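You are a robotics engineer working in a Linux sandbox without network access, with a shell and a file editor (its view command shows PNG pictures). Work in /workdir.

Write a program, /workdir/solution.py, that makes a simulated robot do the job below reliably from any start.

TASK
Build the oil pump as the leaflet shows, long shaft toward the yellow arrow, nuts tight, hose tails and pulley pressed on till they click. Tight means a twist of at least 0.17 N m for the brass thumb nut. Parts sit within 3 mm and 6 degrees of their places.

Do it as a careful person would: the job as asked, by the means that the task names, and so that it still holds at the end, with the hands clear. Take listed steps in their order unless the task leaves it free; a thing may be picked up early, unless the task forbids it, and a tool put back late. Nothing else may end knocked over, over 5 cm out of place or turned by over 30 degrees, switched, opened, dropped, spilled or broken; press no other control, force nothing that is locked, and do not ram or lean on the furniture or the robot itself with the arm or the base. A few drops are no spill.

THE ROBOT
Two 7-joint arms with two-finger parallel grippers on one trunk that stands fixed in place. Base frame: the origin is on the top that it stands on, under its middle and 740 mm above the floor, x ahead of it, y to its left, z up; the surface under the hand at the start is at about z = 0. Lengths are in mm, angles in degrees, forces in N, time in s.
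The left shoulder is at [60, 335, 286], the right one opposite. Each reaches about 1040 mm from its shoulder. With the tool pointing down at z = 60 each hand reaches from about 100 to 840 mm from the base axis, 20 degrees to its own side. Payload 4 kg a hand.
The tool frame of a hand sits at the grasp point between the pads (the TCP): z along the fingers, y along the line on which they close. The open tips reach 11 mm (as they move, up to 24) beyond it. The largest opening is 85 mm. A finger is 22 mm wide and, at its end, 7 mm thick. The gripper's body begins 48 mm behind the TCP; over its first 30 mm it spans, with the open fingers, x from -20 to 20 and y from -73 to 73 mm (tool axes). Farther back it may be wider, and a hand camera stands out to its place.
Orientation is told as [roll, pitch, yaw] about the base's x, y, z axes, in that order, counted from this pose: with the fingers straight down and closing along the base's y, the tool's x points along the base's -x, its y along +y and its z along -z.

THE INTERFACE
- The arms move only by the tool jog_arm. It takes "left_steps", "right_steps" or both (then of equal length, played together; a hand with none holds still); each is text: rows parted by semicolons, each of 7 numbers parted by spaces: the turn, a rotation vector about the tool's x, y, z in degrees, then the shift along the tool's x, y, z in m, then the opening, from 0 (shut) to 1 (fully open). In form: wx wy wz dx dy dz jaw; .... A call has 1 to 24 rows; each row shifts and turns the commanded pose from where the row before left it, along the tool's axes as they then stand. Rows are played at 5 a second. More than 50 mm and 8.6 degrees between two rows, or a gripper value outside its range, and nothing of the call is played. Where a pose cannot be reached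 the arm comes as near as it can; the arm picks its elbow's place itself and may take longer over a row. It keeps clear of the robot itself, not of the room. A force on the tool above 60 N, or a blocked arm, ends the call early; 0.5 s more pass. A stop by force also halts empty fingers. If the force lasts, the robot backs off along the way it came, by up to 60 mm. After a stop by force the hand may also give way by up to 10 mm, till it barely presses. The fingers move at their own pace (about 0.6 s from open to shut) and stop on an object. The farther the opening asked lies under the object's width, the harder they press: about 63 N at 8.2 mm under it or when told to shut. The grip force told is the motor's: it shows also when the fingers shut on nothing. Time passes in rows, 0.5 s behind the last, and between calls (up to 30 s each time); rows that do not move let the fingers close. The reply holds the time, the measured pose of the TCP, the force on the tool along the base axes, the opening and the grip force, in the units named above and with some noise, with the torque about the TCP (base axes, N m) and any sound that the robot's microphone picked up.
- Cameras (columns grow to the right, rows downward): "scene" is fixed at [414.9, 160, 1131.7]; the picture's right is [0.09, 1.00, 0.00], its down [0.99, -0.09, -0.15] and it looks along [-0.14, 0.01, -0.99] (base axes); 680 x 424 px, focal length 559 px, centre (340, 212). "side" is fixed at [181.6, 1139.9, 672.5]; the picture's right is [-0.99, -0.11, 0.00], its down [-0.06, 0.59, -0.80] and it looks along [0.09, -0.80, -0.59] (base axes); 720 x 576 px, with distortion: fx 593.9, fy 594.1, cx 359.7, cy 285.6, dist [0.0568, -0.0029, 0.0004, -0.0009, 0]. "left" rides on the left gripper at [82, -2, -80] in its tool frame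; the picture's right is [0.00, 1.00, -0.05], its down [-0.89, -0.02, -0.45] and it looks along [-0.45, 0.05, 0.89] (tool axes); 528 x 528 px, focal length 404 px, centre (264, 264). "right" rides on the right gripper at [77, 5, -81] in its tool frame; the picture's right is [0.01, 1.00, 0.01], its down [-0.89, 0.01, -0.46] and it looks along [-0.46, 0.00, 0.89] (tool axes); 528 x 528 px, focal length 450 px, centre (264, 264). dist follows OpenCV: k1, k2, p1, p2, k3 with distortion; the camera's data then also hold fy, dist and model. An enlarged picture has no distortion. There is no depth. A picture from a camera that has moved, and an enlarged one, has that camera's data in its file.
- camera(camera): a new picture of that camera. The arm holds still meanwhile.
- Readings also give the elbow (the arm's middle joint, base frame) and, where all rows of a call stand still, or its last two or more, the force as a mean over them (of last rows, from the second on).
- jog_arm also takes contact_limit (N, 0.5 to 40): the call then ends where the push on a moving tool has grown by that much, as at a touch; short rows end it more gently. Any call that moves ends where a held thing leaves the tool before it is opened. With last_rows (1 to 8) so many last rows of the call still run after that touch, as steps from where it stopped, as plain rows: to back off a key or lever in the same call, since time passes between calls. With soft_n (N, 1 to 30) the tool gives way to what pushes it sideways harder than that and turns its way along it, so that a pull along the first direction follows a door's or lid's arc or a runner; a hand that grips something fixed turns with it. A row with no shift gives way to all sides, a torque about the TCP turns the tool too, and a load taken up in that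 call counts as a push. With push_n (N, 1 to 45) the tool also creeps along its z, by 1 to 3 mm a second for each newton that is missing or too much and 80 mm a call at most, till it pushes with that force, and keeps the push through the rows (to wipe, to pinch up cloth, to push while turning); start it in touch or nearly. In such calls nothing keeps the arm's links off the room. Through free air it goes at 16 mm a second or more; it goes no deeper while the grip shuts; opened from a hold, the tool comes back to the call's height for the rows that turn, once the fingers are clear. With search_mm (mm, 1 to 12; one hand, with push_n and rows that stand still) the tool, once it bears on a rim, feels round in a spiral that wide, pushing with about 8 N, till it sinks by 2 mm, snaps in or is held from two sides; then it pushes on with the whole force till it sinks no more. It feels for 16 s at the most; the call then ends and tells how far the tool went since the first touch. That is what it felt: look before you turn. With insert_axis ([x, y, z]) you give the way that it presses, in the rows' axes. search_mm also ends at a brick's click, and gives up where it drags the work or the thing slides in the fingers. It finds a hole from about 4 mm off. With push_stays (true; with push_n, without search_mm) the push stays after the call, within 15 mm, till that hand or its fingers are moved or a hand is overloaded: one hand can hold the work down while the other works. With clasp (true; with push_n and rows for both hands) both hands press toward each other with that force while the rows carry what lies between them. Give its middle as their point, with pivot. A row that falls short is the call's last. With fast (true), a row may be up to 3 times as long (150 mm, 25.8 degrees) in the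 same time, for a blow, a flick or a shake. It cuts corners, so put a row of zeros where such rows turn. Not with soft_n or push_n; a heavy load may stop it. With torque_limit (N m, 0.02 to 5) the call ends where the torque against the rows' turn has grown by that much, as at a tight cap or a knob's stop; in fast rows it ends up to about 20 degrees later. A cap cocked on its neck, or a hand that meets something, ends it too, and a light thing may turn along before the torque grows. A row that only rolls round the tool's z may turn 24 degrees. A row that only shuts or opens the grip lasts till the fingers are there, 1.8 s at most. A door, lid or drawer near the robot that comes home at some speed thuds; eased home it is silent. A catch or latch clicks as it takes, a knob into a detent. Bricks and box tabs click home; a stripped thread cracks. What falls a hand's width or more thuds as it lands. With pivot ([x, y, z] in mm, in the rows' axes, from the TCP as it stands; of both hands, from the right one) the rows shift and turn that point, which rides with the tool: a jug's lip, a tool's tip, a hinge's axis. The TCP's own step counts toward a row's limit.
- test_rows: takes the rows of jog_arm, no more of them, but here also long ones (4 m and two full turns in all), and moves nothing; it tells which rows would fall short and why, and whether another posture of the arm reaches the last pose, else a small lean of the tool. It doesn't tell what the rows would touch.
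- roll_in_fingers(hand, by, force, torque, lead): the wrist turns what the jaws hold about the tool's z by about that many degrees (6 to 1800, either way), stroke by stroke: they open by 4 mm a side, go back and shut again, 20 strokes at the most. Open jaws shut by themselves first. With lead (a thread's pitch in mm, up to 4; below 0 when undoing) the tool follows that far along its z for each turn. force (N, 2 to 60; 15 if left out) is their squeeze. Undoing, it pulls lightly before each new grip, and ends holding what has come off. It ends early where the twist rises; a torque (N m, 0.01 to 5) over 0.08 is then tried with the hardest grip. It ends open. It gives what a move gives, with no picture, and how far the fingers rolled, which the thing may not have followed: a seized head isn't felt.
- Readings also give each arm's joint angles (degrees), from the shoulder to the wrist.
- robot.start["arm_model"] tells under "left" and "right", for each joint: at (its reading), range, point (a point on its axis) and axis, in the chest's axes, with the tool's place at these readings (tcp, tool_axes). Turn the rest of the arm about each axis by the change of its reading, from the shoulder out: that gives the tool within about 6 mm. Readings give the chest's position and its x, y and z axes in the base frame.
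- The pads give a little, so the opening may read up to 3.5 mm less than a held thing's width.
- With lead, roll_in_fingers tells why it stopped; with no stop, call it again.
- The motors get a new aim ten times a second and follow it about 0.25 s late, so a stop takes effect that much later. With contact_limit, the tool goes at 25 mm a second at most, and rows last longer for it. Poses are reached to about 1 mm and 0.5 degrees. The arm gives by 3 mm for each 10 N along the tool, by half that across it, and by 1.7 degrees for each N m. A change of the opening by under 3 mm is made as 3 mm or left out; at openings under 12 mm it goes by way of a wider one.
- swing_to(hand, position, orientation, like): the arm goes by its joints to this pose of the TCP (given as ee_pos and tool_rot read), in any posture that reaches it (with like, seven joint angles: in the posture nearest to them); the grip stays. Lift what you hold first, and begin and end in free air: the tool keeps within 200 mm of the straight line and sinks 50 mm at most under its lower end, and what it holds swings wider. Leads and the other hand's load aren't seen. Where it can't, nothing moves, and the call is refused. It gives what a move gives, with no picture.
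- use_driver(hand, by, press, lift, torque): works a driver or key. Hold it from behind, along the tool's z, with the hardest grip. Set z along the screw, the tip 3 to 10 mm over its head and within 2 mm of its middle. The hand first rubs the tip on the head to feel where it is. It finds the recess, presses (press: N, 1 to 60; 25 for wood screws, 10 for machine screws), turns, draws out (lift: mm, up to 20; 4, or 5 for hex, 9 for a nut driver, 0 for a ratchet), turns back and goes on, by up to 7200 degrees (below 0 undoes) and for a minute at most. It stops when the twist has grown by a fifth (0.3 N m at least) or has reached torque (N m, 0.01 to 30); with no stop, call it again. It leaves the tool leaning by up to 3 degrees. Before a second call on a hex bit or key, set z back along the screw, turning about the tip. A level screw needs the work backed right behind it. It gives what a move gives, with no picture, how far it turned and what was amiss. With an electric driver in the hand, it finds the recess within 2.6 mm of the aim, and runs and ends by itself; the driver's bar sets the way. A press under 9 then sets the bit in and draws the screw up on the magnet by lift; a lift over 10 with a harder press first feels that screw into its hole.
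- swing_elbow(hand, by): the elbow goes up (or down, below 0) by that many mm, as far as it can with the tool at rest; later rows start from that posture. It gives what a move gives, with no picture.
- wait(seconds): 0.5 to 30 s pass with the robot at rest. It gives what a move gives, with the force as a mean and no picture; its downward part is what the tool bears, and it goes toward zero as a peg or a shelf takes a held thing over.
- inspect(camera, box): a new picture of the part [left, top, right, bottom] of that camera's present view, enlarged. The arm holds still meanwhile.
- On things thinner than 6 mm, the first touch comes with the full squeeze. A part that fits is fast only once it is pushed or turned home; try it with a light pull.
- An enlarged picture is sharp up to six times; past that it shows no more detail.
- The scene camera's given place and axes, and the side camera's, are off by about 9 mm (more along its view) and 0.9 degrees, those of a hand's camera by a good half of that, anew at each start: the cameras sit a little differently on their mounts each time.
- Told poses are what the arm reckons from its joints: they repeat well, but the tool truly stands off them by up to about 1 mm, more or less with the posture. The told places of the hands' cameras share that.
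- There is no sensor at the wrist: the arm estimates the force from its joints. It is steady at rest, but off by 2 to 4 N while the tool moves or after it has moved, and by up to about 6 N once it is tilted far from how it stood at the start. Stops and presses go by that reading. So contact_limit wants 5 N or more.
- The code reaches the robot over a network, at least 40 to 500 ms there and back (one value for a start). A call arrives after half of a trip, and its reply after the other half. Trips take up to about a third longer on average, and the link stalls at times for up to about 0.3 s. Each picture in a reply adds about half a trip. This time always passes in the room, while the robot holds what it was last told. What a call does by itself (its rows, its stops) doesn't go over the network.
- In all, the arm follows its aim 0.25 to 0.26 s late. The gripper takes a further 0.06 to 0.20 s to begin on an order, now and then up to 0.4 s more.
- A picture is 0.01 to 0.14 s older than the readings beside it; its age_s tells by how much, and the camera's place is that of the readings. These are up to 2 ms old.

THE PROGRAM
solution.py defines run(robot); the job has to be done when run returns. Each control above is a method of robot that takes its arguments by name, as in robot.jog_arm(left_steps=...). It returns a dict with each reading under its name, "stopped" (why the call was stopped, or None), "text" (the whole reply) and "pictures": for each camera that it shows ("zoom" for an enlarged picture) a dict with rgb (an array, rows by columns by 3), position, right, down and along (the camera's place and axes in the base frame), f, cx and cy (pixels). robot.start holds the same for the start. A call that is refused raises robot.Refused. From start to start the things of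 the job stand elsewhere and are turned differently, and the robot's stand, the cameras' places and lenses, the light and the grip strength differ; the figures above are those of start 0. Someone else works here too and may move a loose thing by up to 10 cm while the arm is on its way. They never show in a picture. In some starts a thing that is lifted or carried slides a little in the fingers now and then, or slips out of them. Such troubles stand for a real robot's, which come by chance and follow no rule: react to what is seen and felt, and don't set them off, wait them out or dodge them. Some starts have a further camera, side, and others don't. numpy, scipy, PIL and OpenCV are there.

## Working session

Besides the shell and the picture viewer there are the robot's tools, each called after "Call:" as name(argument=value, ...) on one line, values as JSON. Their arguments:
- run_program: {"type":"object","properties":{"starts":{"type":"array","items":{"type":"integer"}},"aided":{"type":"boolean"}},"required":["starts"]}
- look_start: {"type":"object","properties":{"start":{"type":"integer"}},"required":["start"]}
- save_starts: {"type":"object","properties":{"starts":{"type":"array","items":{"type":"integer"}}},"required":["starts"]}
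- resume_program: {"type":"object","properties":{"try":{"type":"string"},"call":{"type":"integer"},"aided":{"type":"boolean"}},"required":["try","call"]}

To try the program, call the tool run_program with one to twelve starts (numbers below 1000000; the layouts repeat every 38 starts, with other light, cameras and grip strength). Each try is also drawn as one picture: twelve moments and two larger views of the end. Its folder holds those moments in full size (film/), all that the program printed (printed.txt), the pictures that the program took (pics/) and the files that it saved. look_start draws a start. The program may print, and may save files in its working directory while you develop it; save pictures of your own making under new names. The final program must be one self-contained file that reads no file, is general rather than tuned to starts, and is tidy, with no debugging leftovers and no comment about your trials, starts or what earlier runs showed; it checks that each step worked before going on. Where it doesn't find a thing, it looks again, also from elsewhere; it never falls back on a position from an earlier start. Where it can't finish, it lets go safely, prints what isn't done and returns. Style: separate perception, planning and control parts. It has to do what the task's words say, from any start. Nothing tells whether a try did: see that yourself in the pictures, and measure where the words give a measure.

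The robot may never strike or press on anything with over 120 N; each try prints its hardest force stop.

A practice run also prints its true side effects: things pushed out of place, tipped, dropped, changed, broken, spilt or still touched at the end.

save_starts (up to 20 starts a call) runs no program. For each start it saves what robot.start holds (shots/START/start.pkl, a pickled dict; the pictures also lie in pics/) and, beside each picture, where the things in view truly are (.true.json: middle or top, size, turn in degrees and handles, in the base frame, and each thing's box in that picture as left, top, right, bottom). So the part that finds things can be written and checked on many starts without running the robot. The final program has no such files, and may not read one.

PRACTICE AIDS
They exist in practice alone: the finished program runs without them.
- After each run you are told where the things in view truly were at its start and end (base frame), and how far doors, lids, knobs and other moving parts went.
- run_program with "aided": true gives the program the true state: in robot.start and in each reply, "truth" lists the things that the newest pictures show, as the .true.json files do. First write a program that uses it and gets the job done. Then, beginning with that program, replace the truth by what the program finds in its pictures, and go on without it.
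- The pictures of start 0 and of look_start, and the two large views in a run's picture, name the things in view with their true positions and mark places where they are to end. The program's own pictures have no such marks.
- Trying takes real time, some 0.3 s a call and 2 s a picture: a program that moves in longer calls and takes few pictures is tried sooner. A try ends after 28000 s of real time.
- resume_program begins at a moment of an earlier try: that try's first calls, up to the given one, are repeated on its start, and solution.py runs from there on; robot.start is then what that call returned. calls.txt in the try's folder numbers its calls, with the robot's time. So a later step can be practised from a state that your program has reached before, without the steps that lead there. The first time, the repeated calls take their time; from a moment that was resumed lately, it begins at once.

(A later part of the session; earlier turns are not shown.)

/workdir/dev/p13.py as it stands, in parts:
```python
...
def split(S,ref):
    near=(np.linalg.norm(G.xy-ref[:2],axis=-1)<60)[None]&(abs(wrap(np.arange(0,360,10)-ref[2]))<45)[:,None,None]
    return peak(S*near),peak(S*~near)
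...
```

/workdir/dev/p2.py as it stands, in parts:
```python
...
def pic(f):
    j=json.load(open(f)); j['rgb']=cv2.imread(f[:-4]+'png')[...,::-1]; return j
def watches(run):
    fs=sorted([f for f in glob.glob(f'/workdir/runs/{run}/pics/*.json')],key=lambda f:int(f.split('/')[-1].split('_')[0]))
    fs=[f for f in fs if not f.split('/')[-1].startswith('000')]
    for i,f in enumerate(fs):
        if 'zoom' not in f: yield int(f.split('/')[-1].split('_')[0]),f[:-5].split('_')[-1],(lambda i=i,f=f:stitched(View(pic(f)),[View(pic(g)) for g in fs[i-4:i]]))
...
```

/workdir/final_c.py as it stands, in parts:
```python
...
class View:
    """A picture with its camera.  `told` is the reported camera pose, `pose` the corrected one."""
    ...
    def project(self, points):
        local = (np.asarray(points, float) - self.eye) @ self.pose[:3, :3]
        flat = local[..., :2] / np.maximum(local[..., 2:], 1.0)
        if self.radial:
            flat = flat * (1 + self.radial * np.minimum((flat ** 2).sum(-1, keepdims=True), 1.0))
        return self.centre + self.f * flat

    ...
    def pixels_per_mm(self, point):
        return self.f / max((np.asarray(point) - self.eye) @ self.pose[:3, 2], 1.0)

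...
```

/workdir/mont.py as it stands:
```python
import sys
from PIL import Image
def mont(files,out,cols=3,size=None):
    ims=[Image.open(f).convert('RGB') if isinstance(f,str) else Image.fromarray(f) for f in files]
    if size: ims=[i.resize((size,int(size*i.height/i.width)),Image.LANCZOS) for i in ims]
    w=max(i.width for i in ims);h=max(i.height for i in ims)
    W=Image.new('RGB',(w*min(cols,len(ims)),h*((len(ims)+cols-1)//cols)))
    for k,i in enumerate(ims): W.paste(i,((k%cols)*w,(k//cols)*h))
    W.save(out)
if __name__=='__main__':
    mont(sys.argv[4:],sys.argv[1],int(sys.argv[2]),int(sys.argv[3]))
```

Call:
run_program(starts=[2129,2130,2131,2132,2133,2134,2135,2136,2137,2138])

```text
start 2129: the program ran to its end; ended at 1509 s after 689 calls; force stops 0; side effects: none; picture: runs/047_start2129/film.png
truly, at the start (base frame, mm): gear case middle [518.0, 339.0, 5.0], turned 137.0 degrees; pump cover middle [188.0, 490.0, 8.0], turned 35.0 degrees; long shaft gear middle [265.0, -326.0, 36.0], turned 128.0 degrees; short shaft gear middle [380.0, -342.0, 17.0], turned -168.0 degrees; bronze bush middle [153.0, -259.0, 2.0], turned -65.0 degrees; dowel pin middle [345.0, -171.0, 21.0], turned -88.0 degrees; bronze bush middle [211.0, -201.0, 2.0], turned -2.0 degrees; dowel pin middle [349.0, -213.0, 21.0], turned -42.0 degrees; hose tail middle [181.0, 37.0, 3.0], turned -59.0 degrees; hose tail middle [461.0, -129.0, 3.0], turned 90.0 degrees; brass thumb nut middle [422.0, 84.0, 5.0], turned -144.0 degrees; brass thumb nut middle [253.0, 161.0, 5.0], turned -177.0 degrees; brass thumb nut middle [208.0, 156.0, 5.0], turned -131.0 degrees; brass thumb nut middle [377.0, 380.0, 5.0], turned -5.0 degrees; belt pulley middle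 [151.0, -86.0, 3.0], turned 58.0 degrees; jerrycan cap middle [535.0, -462.0, 186.0], turned -111.0 degrees
truly, at the end (base frame, mm): gear case middle [320.0, 99.0, 37.0], turned 84.0 degrees; pump cover middle [320.0, 99.0, 59.0], turned -96.0 degrees; long shaft gear middle [321.0, 116.0, 56.0], turned 166.0 degrees; short shaft gear middle [318.0, 82.0, 37.0], turned -124.0 degrees; bronze bush middle [318.0, 82.0, 21.0], turned -104.0 degrees; dowel pin middle [325.0, 148.0, 34.0], turned -34.0 degrees; bronze bush middle [321.0, 116.0, 21.0], turned -52.0 degrees; dowel pin middle [315.0, 51.0, 34.0], turned -79.0 degrees; hose tail middle [290.0, 102.0, 69.0], turned -141.0 degrees; hose tail middle [350.0, 96.0, 69.0], turned 54.0 degrees; brass thumb nut middle [293.0, 149.0, 66.0], turned -65.0 degrees; brass thumb nut middle [283.0, 56.0, 66.0], turned 38.0 degrees; brass thumb nut middle [356.0, 143.0, 66.0], turned 58.0 degrees; brass thumb nut middle [347.0, 49.0, 66.0], turned 119.0 degrees; belt pulley middle [321.0, 116.0, 93.0], turned 55.0 degrees; jerrycan cap middle [535.0, -462.0, 186.0], turned -111.0 degrees
Trying again: the belt pulley slipped out of the fingers.
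The oil pump is built.

start 2130: the program ran to its end; ended at 1766 s after 700 calls; force stops 0; side effects: none; picture: runs/047_start2130/film.png
truly, at the start (base frame, mm): gear case middle [239.0, 207.0, 1.0], turned 151.0 degrees; pump cover middle [424.0, 362.0, 4.0], turned 93.0 degrees; long shaft gear middle [372.0, -153.0, 33.0], turned 144.0 degrees; short shaft gear middle [126.0, 78.0, 13.0], turned 66.0 degrees; bronze bush middle [416.0, 32.0, -2.0], turned 84.0 degrees; dowel pin middle [230.0, -322.0, 17.0], turned 89.0 degrees; bronze bush middle [110.0, 271.0, -2.0], turned -133.0 degrees; dowel pin middle [228.0, -365.0, 17.0], turned 67.0 degrees; hose tail middle [125.0, -5.0, -1.0], turned -149.0 degrees; hose tail middle [316.0, -471.0, -1.0], turned -98.0 degrees; brass thumb nut middle [185.0, 448.0, 1.0], turned 118.0 degrees; brass thumb nut middle [416.0, -196.0, 1.0], turned -126.0 degrees; brass thumb nut middle [227.0, -96.0, 9.0], turned 122.0 degrees; brass thumb nut middle [210.0, 337.0, 1.0], turned 116.0 degrees; belt pulley middle [364.0, 204.0, -1.0], turned -104.0 degrees; oil pump leaflet middle [590.0, -14.0, 124.0], turned -81.0 degrees
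truly, at the end (base frame, mm): gear case middle [271.0, -24.0, 34.0], turned -90.0 degrees; pump cover middle [270.0, -24.0, 56.0], turned -90.0 degrees; long shaft gear middle [270.0, -7.0, 53.0], turned 159.0 degrees; short shaft gear middle [270.0, -41.0, 34.0], turned -69.0 degrees; bronze bush middle [270.0, -7.0, 17.0], turned -33.0 degrees; dowel pin middle [271.0, 26.0, 31.0], turned 59.0 degrees; bronze bush middle [270.0, -41.0, 17.0], turned -13.0 degrees; dowel pin middle [270.0, -74.0, 31.0], turned -24.0 degrees; hose tail middle [301.0, -24.0, 66.0], turned 60.0 degrees; hose tail middle [239.0, -24.0, 66.0], turned 30.0 degrees; brass thumb nut middle [238.0, -72.0, 63.0], turned 28.0 degrees; brass thumb nut middle [238.0, 24.0, 63.0], turned 156.0 degrees; brass thumb nut middle [303.0, -72.0, 63.0], turned -52.0 degrees; brass thumb nut middle [303.0, 24.0, 63.0], turned 103.0 degrees; belt pulley middle [270.0, -7.0, 91.0], turned -104.0 degrees; jerrycan cap middle [595.0, -593.0, 181.0], turned -29.0 degrees
The oil pump is built.

start 2131: the program ran to its end; ended at 1865 s after 786 calls; force stops 0; side effects: none; picture: runs/047_start2131/film.png
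truly, at the start (base frame, mm): gear case middle [364.0, 624.0, 2.0], turned -133.0 degrees; pump cover middle [419.0, 250.0, 5.0], turned -127.0 degrees; long shaft gear middle [173.0, 158.0, 34.0], turned -123.0 degrees; short shaft gear middle [228.0, -6.0, 12.0], turned 171.0 degrees; bronze bush middle [446.0, -161.0, -1.0], turned 131.0 degrees; dowel pin middle [218.0, -185.0, 19.0], turned -96.0 degrees; bronze bush middle [393.0, 70.0, -1.0], turned 80.0 degrees; dowel pin middle [213.0, -229.0, 19.0], turned -96.0 degrees; hose tail middle [370.0, -17.0, 0.0], turned -163.0 degrees; hose tail middle [156.0, -49.0, 0.0], turned 94.0 degrees; brass thumb nut middle [97.0, 434.0, 2.0], turned -35.0 degrees; brass thumb nut middle [76.0, 169.0, 2.0], turned 13.0 degrees; brass thumb nut middle [268.0, 412.0, 2.0], turned 61.0 degrees; brass thumb nut middle [467.0, 398.0, 2.0], turned 124.0 degrees; belt pulley middle [354.0, -205.0, 0.0], turned -3.0 degrees; oil pump leaflet middle [630.0, 109.0, 133.0], turned -88.0 degrees
truly, at the end (base frame, mm): gear case middle [301.0, 108.0, 35.0], turned 83.0 degrees; pump cover middle [301.0, 107.0, 58.0], turned -97.0 degrees; long shaft gear middle [303.0, 125.0, 55.0], turned -56.0 degrees; short shaft gear middle [299.0, 90.0, 35.0], turned 24.0 degrees; bronze bush middle [299.0, 90.0, 18.0], turned 155.0 degrees; dowel pin middle [307.0, 158.0, 32.0], turned -88.0 degrees; bronze bush middle [303.0, 125.0, 18.0], turned 146.0 degrees; dowel pin middle [295.0, 57.0, 32.0], turned -88.0 degrees; hose tail middle [332.0, 104.0, 68.0], turned -62.0 degrees; hose tail middle [270.0, 111.0, 68.0], turned -160.0 degrees; brass thumb nut middle [339.0, 152.0, 66.0], turned 78.0 degrees; brass thumb nut middle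 [273.0, 160.0, 66.0], turned 170.0 degrees; brass thumb nut middle [328.0, 55.0, 66.0], turned 152.0 degrees; brass thumb nut middle [262.0, 63.0, 66.0], turned -5.0 degrees; belt pulley middle [303.0, 125.0, 94.0], turned 45.0 degrees; small jerrycan middle [582.0, -509.0, 102.0], turned -77.0 degrees
Trying again: the brass thumb nut slipped out of the fingers.
Trying again: the hose tail slipped out of the fingers.
Trying again: the belt pulley was not gripped.
The oil pump is built.

start 2132: the program ran to its end; ended at 1587 s after 651 calls; force stops 0; side effects: none; picture: runs/047_start2132/film.png
truly, at the start (base frame, mm): gear case middle [251.0, 408.0, 9.0], turned -106.0 degrees; pump cover middle [578.0, 236.0, 12.0], turned -35.0 degrees; long shaft gear middle [302.0, -102.0, 41.0], turned -95.0 degrees; short shaft gear middle [172.0, -294.0, 22.0], turned -98.0 degrees; bronze bush middle [442.0, -46.0, 6.0], turned 124.0 degrees; dowel pin middle [260.0, -296.0, 25.0], turned -97.0 degrees; bronze bush middle [396.0, -199.0, 6.0], turned -12.0 degrees; dowel pin middle [254.0, -339.0, 25.0], turned -97.0 degrees; hose tail middle [159.0, -145.0, 7.0], turned 139.0 degrees; hose tail middle [424.0, -329.0, 7.0], turned 161.0 degrees; brass thumb nut middle [417.0, 452.0, 9.0], turned 162.0 degrees; brass thumb nut middle [426.0, 129.0, 9.0], turned 92.0 degrees; brass thumb nut middle [268.0, 235.0, 9.0], turned -17.0 degrees; brass thumb nut middle [187.0, 82.0, 9.0], turned 16.0 degrees; belt pulley middle [417.0, -137.0, 7.0], turned 8.0 degrees; oil pump leaflet middle [610.0, -101.0, 141.0], turned -94.0 degrees
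truly, at the end (base frame, mm): gear case middle [314.0, 11.0, 42.0], turned -94.0 degrees; pump cover middle [314.0, 11.0, 65.0], turned -94.0 degrees; long shaft gear middle [315.0, 29.0, 61.0], turned -113.0 degrees; short shaft gear middle [313.0, -6.0, 42.0], turned -165.0 degrees; bronze bush middle [313.0, -6.0, 25.0], turned 31.0 degrees; dowel pin middle [317.0, 61.0, 39.0], turned -51.0 degrees; bronze bush middle [315.0, 28.0, 25.0], turned 26.0 degrees; dowel pin middle [310.0, -39.0, 39.0], turned -56.0 degrees; hose tail middle [345.0, 9.0, 75.0], turned -64.0 degrees; hose tail middle [283.0, 13.0, 75.0], turned -153.0 degrees; brass thumb nut middle [343.0, -39.0, 72.0], turned 52.0 degrees; brass thumb nut middle [284.0, 62.0, 72.0], turned -126.0 degrees; brass thumb nut middle [278.0, -35.0, 72.0], turned -27.0 degrees; brass thumb nut middle [350.0, 57.0, 72.0], turned -112.0 degrees; belt pulley middle [315.0, 29.0, 99.0], turned 3.0 degrees; jerrycan cap middle [588.0, -601.0, 189.0], turned -74.0 degrees
Trying again: the gear case slipped out of the fingers.
The oil pump is built.

start 2133: the program ran to its end; ended at 1514 s after 667 calls; force stops 0; side effects: none; picture: runs/047_start2133/film.png
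truly, at the start (base frame, mm): gear case middle [70.0, -174.0, 8.0], turned -11.0 degrees; pump cover middle [132.0, 164.0, 11.0], turned 32.0 degrees; long shaft gear middle [475.0, -156.0, 40.0], turned -31.0 degrees; short shaft gear middle [677.0, -286.0, 20.0], turned 143.0 degrees; bronze bush middle [182.0, -226.0, 5.0], turned 140.0 degrees; dowel pin middle [675.0, -456.0, 24.0], turned -154.0 degrees; bronze bush middle [498.0, -533.0, 5.0], turned -32.0 degrees; dowel pin middle [713.0, -479.0, 24.0], turned -61.0 degrees; hose tail middle [752.0, -283.0, 6.0], turned -166.0 degrees; hose tail middle [798.0, -358.0, 6.0], turned 84.0 degrees; brass thumb nut middle [141.0, 17.0, 8.0], turned -10.0 degrees; brass thumb nut middle [281.0, -307.0, 8.0], turned 128.0 degrees; brass thumb nut middle [300.0, -364.0, 8.0], turned -87.0 degrees; brass thumb nut middle [323.0, -94.0, 8.0], turned 141.0 degrees; belt pulley middle [637.0, -235.0, 6.0], turned -174.0 degrees; oil pump leaflet middle [629.0, -15.0, 139.0], turned -36.0 degrees
truly, at the end (base frame, mm): gear case middle [433.0, -242.0, 41.0], turned 142.0 degrees; pump cover middle [433.0, -242.0, 64.0], turned -39.0 degrees; long shaft gear middle [419.0, -231.0, 61.0], turned -38.0 degrees; short shaft gear middle [447.0, -254.0, 41.0], turned -128.0 degrees; bronze bush middle [447.0, -253.0, 24.0], turned 101.0 degrees; dowel pin middle [393.0, -211.0, 38.0], turned -132.0 degrees; dowel pin middle [473.0, -274.0, 38.0], turned -40.0 degrees; hose tail middle [413.0, -267.0, 74.0], turned -83.0 degrees; hose tail middle [453.0, -218.0, 74.0], turned -69.0 degrees; brass thumb nut middle [492.0, -246.0, 71.0], turned 38.0 degrees; brass thumb nut middle [415.0, -186.0, 71.0], turned -149.0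 degrees; brass thumb nut middle [451.0, -299.0, 71.0], turned 73.0 degrees; brass thumb nut middle [374.0, -238.0, 71.0], turned -127.0 degrees; belt pulley middle [419.0, -231.0, 99.0], turned -62.0 degrees
Trying again: the brass thumb nut was not gripped.
The oil pump is built.

start 2134: the program ran to its end; ended at 1384 s after 641 calls; force stops 0; side effects: none; picture: runs/047_start2134/film.png
truly, at the start (base frame, mm): gear case middle [334.0, 312.0, 0.0], turned -140.0 degrees; pump cover middle [426.0, 493.0, 2.0], turned 89.0 degrees; long shaft gear middle [411.0, -193.0, 30.0], turned -57.0 degrees; short shaft gear middle [180.0, -55.0, 12.0], turned 12.0 degrees; bronze bush middle [181.0, 139.0, -3.0], turned -46.0 degrees; dowel pin middle [258.0, -157.0, 15.0], turned 39.0 degrees; bronze bush middle [432.0, 106.0, -3.0], turned 153.0 degrees; dowel pin middle [257.0, -199.0, 15.0], turned 173.0 degrees; hose tail middle [450.0, -12.0, -2.0], turned -127.0 degrees; hose tail middle [51.0, -179.0, -2.0], turned 115.0 degrees; brass thumb nut middle [167.0, 399.0, 0.0], turned -48.0 degrees; brass thumb nut middle [301.0, 559.0, 0.0], turned 95.0 degrees; brass thumb nut middle [150.0, 187.0, 0.0], turned -43.0 degrees; brass thumb nut middle [412.0, -9.0, 0.0], turned 176.0 degrees; belt pulley middle [461.0, -88.0, -2.0], turned -11.0 degrees; parts block middle [281.0, -115.0, -1.0], turned -91.0 degrees
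truly, at the end (base frame, mm): gear case middle [310.0, 111.0, 31.0], turned -92.0 degrees; pump cover middle [310.0, 111.0, 53.0], turned -92.0 degrees; long shaft gear middle [311.0, 127.0, 50.0], turned -43.0 degrees; short shaft gear middle [309.0, 94.0, 31.0], turned -50.0 degrees; bronze bush middle [309.0, 94.0, 15.0], turned 27.0 degrees; dowel pin middle [311.0, 159.0, 28.0], turned 82.0 degrees; bronze bush middle [310.0, 127.0, 15.0], turned 151.0 degrees; dowel pin middle [308.0, 62.0, 28.0], turned 171.0 degrees; hose tail middle [280.0, 111.0, 62.0], turned -136.0 degrees; hose tail middle [340.0, 110.0, 63.0], turned -62.0 degrees; brass thumb nut middle [277.0, 65.0, 60.0], turned -24.0 degrees; brass thumb nut middle [343.0, 156.0, 60.0], turned 127.0 degrees; brass thumb nut middle [340.0, 63.0, 60.0], turned -161.0 degrees; brass thumb nut middle [280.0, 158.0, 60.0], turned -98.0 degrees; belt pulley middle [311.0, 127.0, 86.0], turned 137.0 degrees; jerrycan cap middle [604.0, -422.0, 180.0], turned -101.0 degrees
The oil pump is built.

start 2135: the program ran to its end; ended at 1422 s after 649 calls; force stops 0; side effects: none; picture: runs/047_start2135/film.png
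truly, at the start (base frame, mm): gear case middle [382.0, 167.0, 3.0], turned -107.0 degrees; pump cover middle [158.0, 155.0, 5.0], turned 73.0 degrees; long shaft gear middle [176.0, -117.0, 34.0], turned 64.0 degrees; short shaft gear middle [217.0, -207.0, 15.0], turned -18.0 degrees; bronze bush middle [149.0, -47.0, 0.0], turned -37.0 degrees; dowel pin middle [271.0, -362.0, 18.0], turned -81.0 degrees; bronze bush middle [433.0, -86.0, 0.0], turned -105.0 degrees; dowel pin middle [275.0, -403.0, 18.0], turned -135.0 degrees; hose tail middle [266.0, -144.0, 1.0], turned -31.0 degrees; hose tail middle [442.0, -15.0, 1.0], turned -152.0 degrees; brass thumb nut middle [18.0, -257.0, 3.0], turned -128.0 degrees; brass thumb nut middle [295.0, 301.0, 3.0], turned 66.0 degrees; brass thumb nut middle [283.0, 212.0, 3.0], turned -53.0 degrees; brass thumb nut middle [428.0, 312.0, 3.0], turned 152.0 degrees; belt pulley middle [309.0, 408.0, 1.0], turned -97.0 degrees; oil pump leaflet middle [590.0, -85.0, 136.0], turned -92.0 degrees
truly, at the end (base frame, mm): gear case middle [293.0, -7.0, 35.0], turned -93.0 degrees; pump cover middle [293.0, -7.0, 56.0], turned -93.0 degrees; long shaft gear middle [294.0, 10.0, 53.0], turned -33.0 degrees; short shaft gear middle [292.0, -24.0, 34.0], turned -27.0 degrees; bronze bush middle [294.0, 10.0, 18.0], turned 161.0 degrees; dowel pin middle [290.0, -56.0, 32.0], turned -35.0 degrees; bronze bush middle [292.0, -24.0, 18.0], turned 161.0 degrees; dowel pin middle [295.0, 41.0, 32.0], turned -47.0 degrees; hose tail middle [263.0, -5.0, 66.0], turned -64.0 degrees; hose tail middle [323.0, -9.0, 66.0], turned -63.0 degrees; brass thumb nut middle [259.0, -52.0, 63.0], turned -79.0 degrees; brass thumb nut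 middle [327.0, 38.0, 63.0], turned -20.0 degrees; brass thumb nut middle [263.0, 41.0, 63.0], turned -107.0 degrees; brass thumb nut middle [322.0, -56.0, 63.0], turned 143.0 degrees; belt pulley middle [294.0, 10.0, 90.0], turned -9.0 degrees; parts block middle [290.0, -317.0, 2.0], turned -85.0 degrees
The oil pump is built.

start 2136: the program ran to its end; ended at 1529 s after 697 calls; force stops 0; side effects: none; picture: runs/047_start2136/film.png
truly, at the start (base frame, mm): gear case middle [274.0, 155.0, 1.0], turned -121.0 degrees; pump cover middle [489.0, 250.0, 3.0], turned -143.0 degrees; long shaft gear middle [195.0, -3.0, 31.0], turned 16.0 degrees; short shaft gear middle [396.0, -421.0, 12.0], turned -5.0 degrees; bronze bush middle [459.0, 2.0, -2.0], turned 157.0 degrees; dowel pin middle [285.0, -284.0, 16.0], turned 24.0 degrees; bronze bush middle [282.0, 325.0, -2.0], turned 0.0 degrees; dowel pin middle [318.0, -309.0, 16.0], turned -46.0 degrees; hose tail middle [421.0, -282.0, -1.0], turned 80.0 degrees; hose tail middle [403.0, -49.0, -1.0], turned 147.0 degrees; brass thumb nut middle [88.0, 171.0, 1.0], turned -180.0 degrees; brass thumb nut middle [341.0, 300.0, 1.0], turned -175.0 degrees; brass thumb nut middle [470.0, -221.0, 1.0], turned 166.0 degrees; brass thumb nut middle [392.0, 45.0, 1.0], turned -39.0 degrees; belt pulley middle [402.0, -158.0, -1.0], turned -75.0 degrees; oil pump leaflet middle [630.0, -29.0, 133.0], turned -95.0 degrees
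truly, at the end (base frame, mm): gear case middle [302.0, -37.0, 32.0], turned -86.0 degrees; pump cover middle [303.0, -37.0, 54.0], turned -86.0 degrees; long shaft gear middle [302.0, -20.0, 51.0], turned -26.0 degrees; short shaft gear middle [304.0, -54.0, 32.0], turned 87.0 degrees; bronze bush middle [304.0, -54.0, 16.0], turned 66.0 degrees; dowel pin middle [299.0, 11.0, 29.0], turned 43.0 degrees; bronze bush middle [302.0, -20.0, 16.0], turned -26.0 degrees; dowel pin middle [306.0, -85.0, 29.0], turned -147.0 degrees; hose tail middle [273.0, -39.0, 63.0], turned -176.0 degrees; hose tail middle [333.0, -35.0, 63.0], turned -57.0 degrees; brass thumb nut middle [331.0, 11.0, 61.0], turned 120.0 degrees; brass thumb nut middle [337.0, -81.0, 61.0], turned 92.0 degrees; brass thumb nut middle [274.0, -85.0, 61.0], turned -131.0 degrees; brass thumb nut middle [268.0, 7.0, 61.0], turned -44.0 degrees; belt pulley middle [302.0, -20.0, 87.0], turned -71.0 degrees; jerrycan cap middle [645.0, -537.0, 181.0], turned -80.0 degrees
Trying again: the pump cover was not gripped.
The oil pump is built.

start 2137: the program ran to its end; ended at 1420 s after 659 calls; force stops 0; side effects: none; picture: runs/047_start2137/film.png
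truly, at the start (base frame, mm): gear case middle [228.0, 253.0, 3.0], turned -66.0 degrees; pump cover middle [286.0, 106.0, 5.0], turned 29.0 degrees; long shaft gear middle [235.0, -132.0, 33.0], turned -157.0 degrees; short shaft gear middle [473.0, -162.0, 15.0], turned 3.0 degrees; bronze bush middle [461.0, -290.0, 0.0], turned -147.0 degrees; dowel pin middle [272.0, -365.0, 18.0], turned -95.0 degrees; bronze bush middle [403.0, -246.0, 0.0], turned 109.0 degrees; dowel pin middle [268.0, -406.0, 18.0], turned -95.0 degrees; hose tail middle [445.0, -509.0, 1.0], turned 138.0 degrees; hose tail middle [113.0, -208.0, 1.0], turned -123.0 degrees; brass thumb nut middle [498.0, 267.0, 3.0], turned 134.0 degrees; brass thumb nut middle [394.0, -18.0, 3.0], turned 104.0 degrees; brass thumb nut middle [353.0, 315.0, 3.0], turned -178.0 degrees; brass thumb nut middle [171.0, -125.0, 3.0], turned 83.0 degrees; belt pulley middle [480.0, -412.0, 1.0], turned 34.0 degrees; oil pump leaflet middle [628.0, -61.0, 134.0], turned -81.0 degrees
truly, at the end (base frame, mm): gear case middle [293.0, -93.0, 34.0], turned 95.0 degrees; pump cover middle [293.0, -93.0, 56.0], turned -85.0 degrees; long shaft gear middle [291.0, -76.0, 53.0], turned 105.0 degrees; short shaft gear middle [295.0, -109.0, 34.0], turned 105.0 degrees; bronze bush middle [295.0, -110.0, 18.0], turned -160.0 degrees; dowel pin middle [298.0, -141.0, 31.0], turned -58.0 degrees; bronze bush middle [291.0, -76.0, 18.0], turned -7.0 degrees; dowel pin middle [288.0, -45.0, 31.0], turned -57.0 degrees; hose tail middle [263.0, -96.0, 65.0], turned 164.0 degrees; hose tail middle [322.0, -90.0, 65.0], turned -55.0 degrees; brass thumb nut middle [257.0, -50.0, 63.0], turned -149.0 degrees; brass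 thumb nut middle [329.0, -136.0, 63.0], turned -150.0 degrees; brass thumb nut middle [266.0, -142.0, 63.0], turned 79.0 degrees; brass thumb nut middle [320.0, -44.0, 63.0], turned -96.0 degrees; belt pulley middle [291.0, -76.0, 89.0], turned 85.0 degrees; parts block middle [297.0, -325.0, 2.0], turned -95.0 degrees
The oil pump is built.

start 2138: the program ran to its end; ended at 1366 s after 683 calls; force stops 0; side effects: none; picture: runs/047_start2138/film.png
truly, at the start (base frame, mm): gear case middle [207.0, 719.0, 1.0], turned 98.0 degrees; pump cover middle [260.0, 501.0, 3.0], turned -68.0 degrees; long shaft gear middle [87.0, 242.0, 33.0], turned 13.0 degrees; short shaft gear middle [86.0, 73.0, 13.0], turned -162.0 degrees; bronze bush middle [378.0, 269.0, -3.0], turned 120.0 degrees; dowel pin middle [237.0, -51.0, 17.0], turned -90.0 degrees; bronze bush middle [352.0, -112.0, -3.0], turned 100.0 degrees; dowel pin middle [237.0, -96.0, 17.0], turned -90.0 degrees; hose tail middle [92.0, -68.0, -1.0], turned -88.0 degrees; hose tail middle [374.0, 141.0, -1.0], turned -61.0 degrees; brass thumb nut middle [18.0, 465.0, 1.0], turned -143.0 degrees; brass thumb nut middle [434.0, 542.0, 1.0], turned -2.0 degrees; brass thumb nut middle [331.0, 648.0, 1.0], turned 134.0 degrees; brass thumb nut middle [368.0, 332.0, 1.0], turned 144.0 degrees; belt pulley middle [404.0, 33.0, -2.0], turned 145.0 degrees; parts block middle [261.0, -6.0, -1.0], turned -90.0 degrees
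truly, at the end (base frame, mm): gear case middle [269.0, 249.0, 34.0], turned -88.0 degrees; pump cover middle [269.0, 249.0, 57.0], turned -88.0 degrees; long shaft gear middle [269.0, 267.0, 54.0], turned 44.0 degrees; short shaft gear middle [269.0, 231.0, 34.0], turned -129.0 degrees; bronze bush middle [269.0, 267.0, 17.0], turned 120.0 degrees; dowel pin middle [267.0, 300.0, 31.0], turned -120.0 degrees; dowel pin middle [271.0, 197.0, 31.0], turned -135.0 degrees; hose tail middle [301.0, 250.0, 67.0], turned -103.0 degrees; hose tail middle [237.0, 248.0, 67.0], turned -58.0 degrees; brass thumb nut middle [237.0, 198.0, 65.0], turned 150.0 degrees; brass thumb nut middle [234.0, 297.0, 65.0], turned -164.0 degrees; brass thumb nut middle [305.0, 200.0, 65.0], turned -8.0 degrees; brass thumb nut middle [301.0, 299.0, 65.0], turned -63.0 degrees; belt pulley middle [269.0, 267.0, 93.0], turned 162.0 degrees; jerrycan cap middle [606.0, -332.0, 180.0], turned -68.0 degrees; small jerrycan middle [641.0, -318.0, 100.0], turned -68.0 degrees
Trying again: the pump cover had been mistaken.
The oil pump is built.
```

```bash
cd /workdir && cat ends.py && python3 ends.py 047 && grep -n "mistaken" -B12 -A6 solution.py
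```

```text
import sys,glob,numpy as np,cv2
from PIL import Image
from mont import mont
ims=[]
for d in sorted(glob.glob(f'runs/{sys.argv[1]}_start*')):
    for p in ('00','11'):
        im=np.array(Image.open(glob.glob(f'{d}/film/{p}_*')[0]).convert('RGB'))
        cv2.putText(im,d[-4:],(5,30),0,1,(255,255,0),2); ims.append(im)
mont(ims,'v/a.png',4,460)
2616-        expected = grasp.body.at(shifted(grasp.body.pose, (scene.bench - bench) * Z))
2617-        others = scene.bodies(body)
2618-        view = arm.close_up(expected.middle, expected.reach + (25 if body.kind in GEARS else 14))
2619-        seen = recognise(expected, view, others)
2620-        if seen.score < (0.27 if scene.doubted(body) else 0.42):
2621-            scene.doubts.append(body.middle)
2622-            self.miss(body)
2623-            raise Setback(f"the {PARTS[body.kind].name} was not where it had been")
2624-        scene.loose[scene.loose.index(body)] = seen
2625-        if seen.kind != body.kind or gap(seen.pose, expected.pose)[1] > 45:
2626-            arm.shunned.pop()
2627-            seen.lead = 0.3
2628:            raise Setback(f"the {PARTS[body.kind].name} had been mistaken")
2629-        tool = carried_over(grasp.tool, grasp.body, seen)
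2630-        arm.approach(tool @ pose(-55 * Z), 20, 12)
2631-        arm.approach(tool, 5, 9)
2632-        if gap(arm.pose, tool)[0] < 3:
2633-            arm.grip(0)
2634-        if not 0.52 * grasp.width < arm.opening < grasp.width + 3:
```

View /workdir/v/a.png

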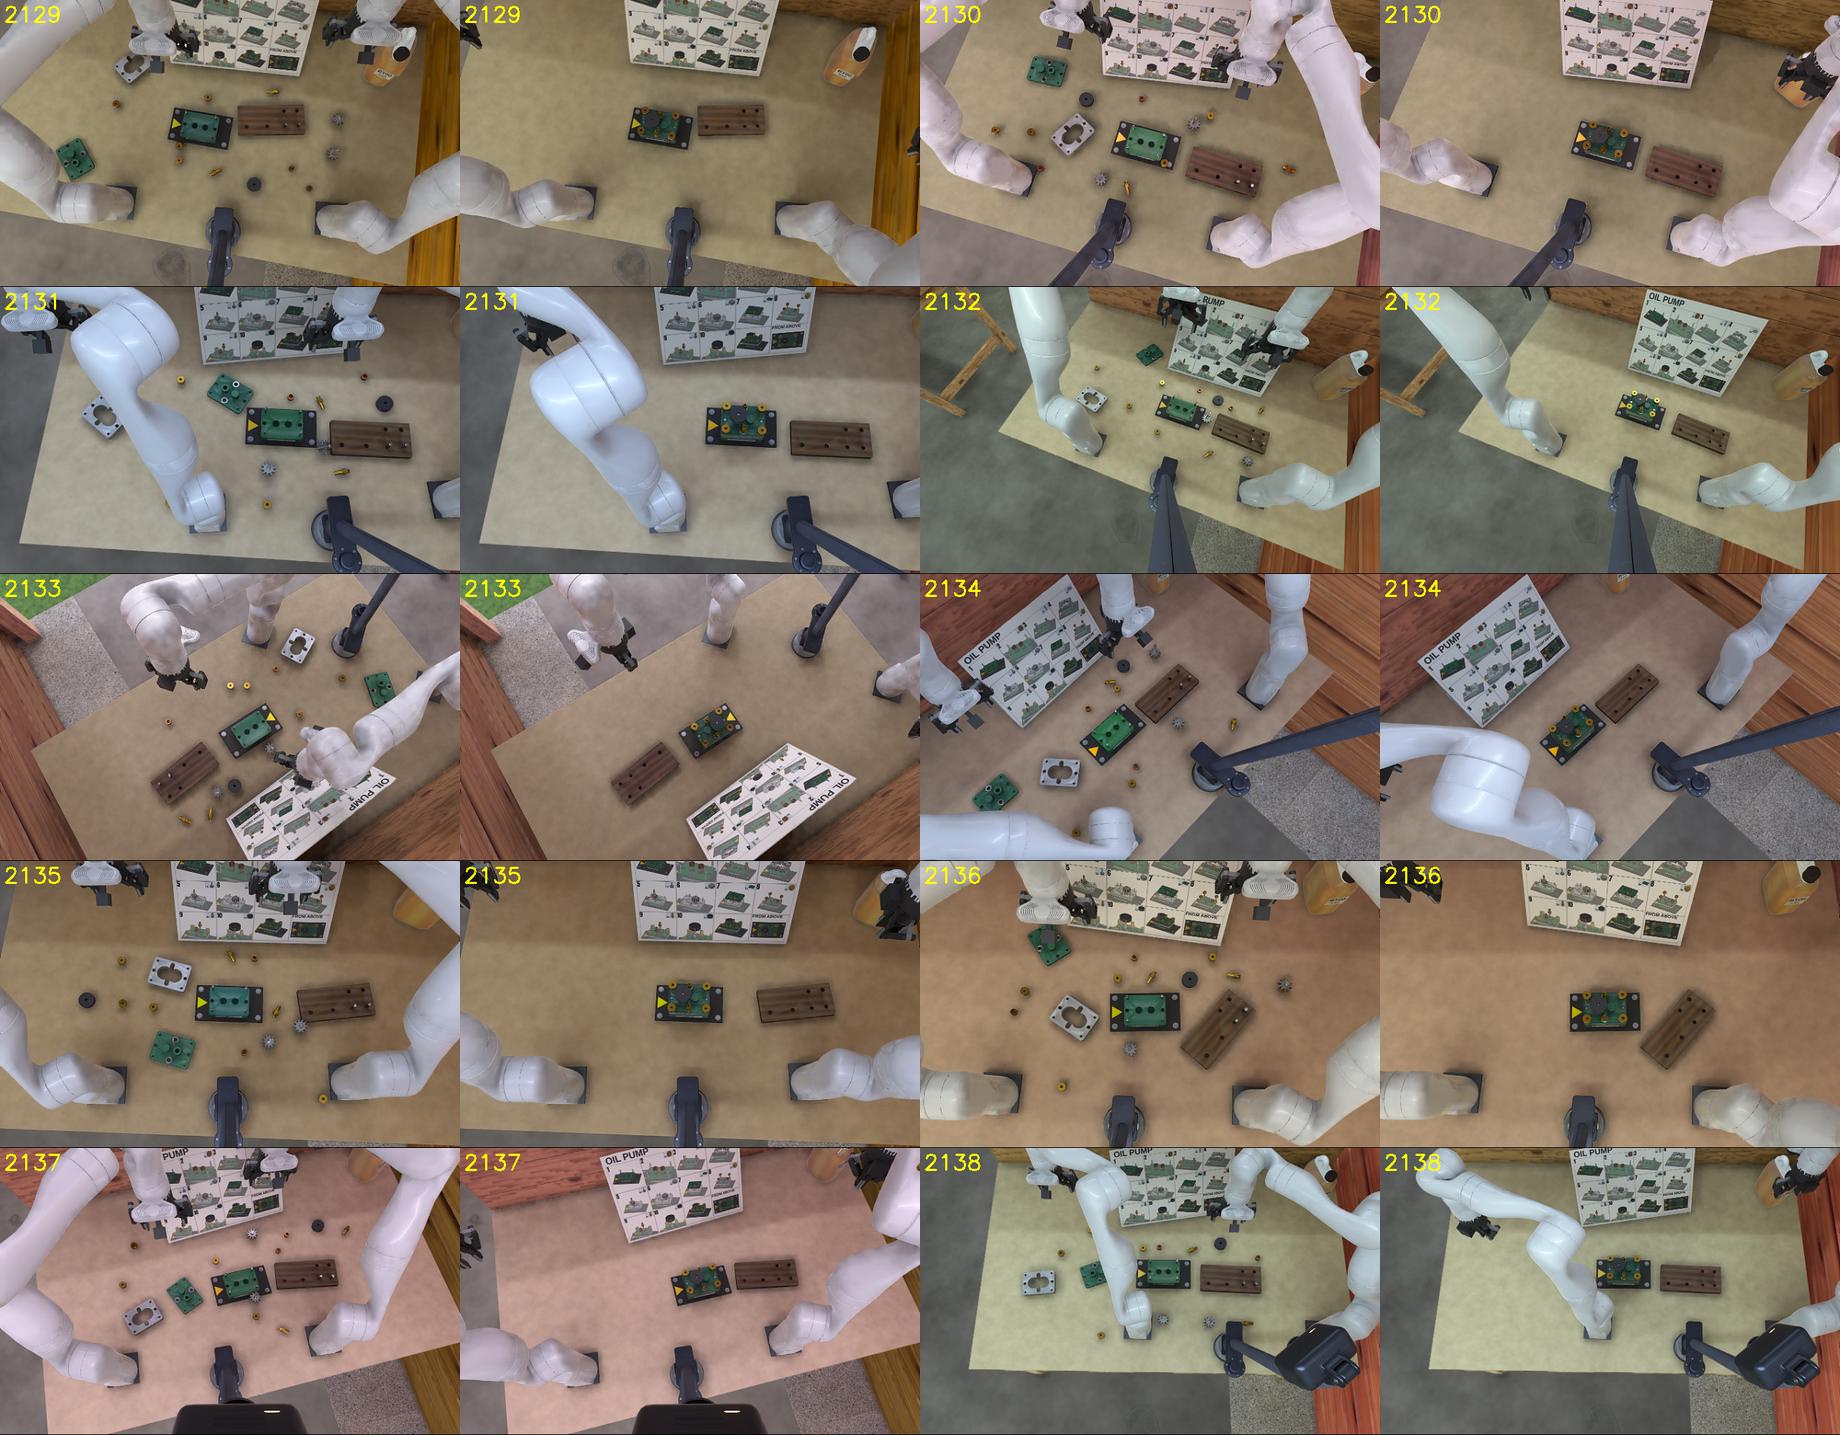

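```bash
cd /workdir && cd dev && export OMP_NUM_THREADS=1 && cat > p24.py <<'E'
# crops of the hand pictures that show the pump's middle, in order
from p2 import *
from mont import mont
ims=[]
for run,P in (('047_start2133',(433,-242,31)),('047_start2138',(269,249,24))):
    fs=sorted(glob.glob(f'/workdir/runs/{run}/pics/*.json'),key=lambda f:int(f.split('/')[-1].split('_')[0])); got=[]
    for f in fs:
        n=int(f.split('/')[-1].split('_')[0])
        if not 100<n<290: continue
        v=View(pic(f)); p=v.project(np.array(P,float)); r=int(36*v.pixels_per_mm(P))
        if r>60 and (p>r*.8).all() and (p<528-r*.8).all():
            im=cv2.resize(cv2.getRectSubPix(v.rgb,(2*r,2*r),tuple(map(float,p))),(240,240)); cv2.putText(im,f'{run[-4:]} {n}',(3,18),0,.6,(255,255,0),2); got.append(im)
    ims+=[got[i] for i in np.linspace(0,len(got)-1,7).astype(int)]
mont(ims,'/workdir/v/a.png',7,240)
E
python3 p24.py
```

```text
(no output)
```

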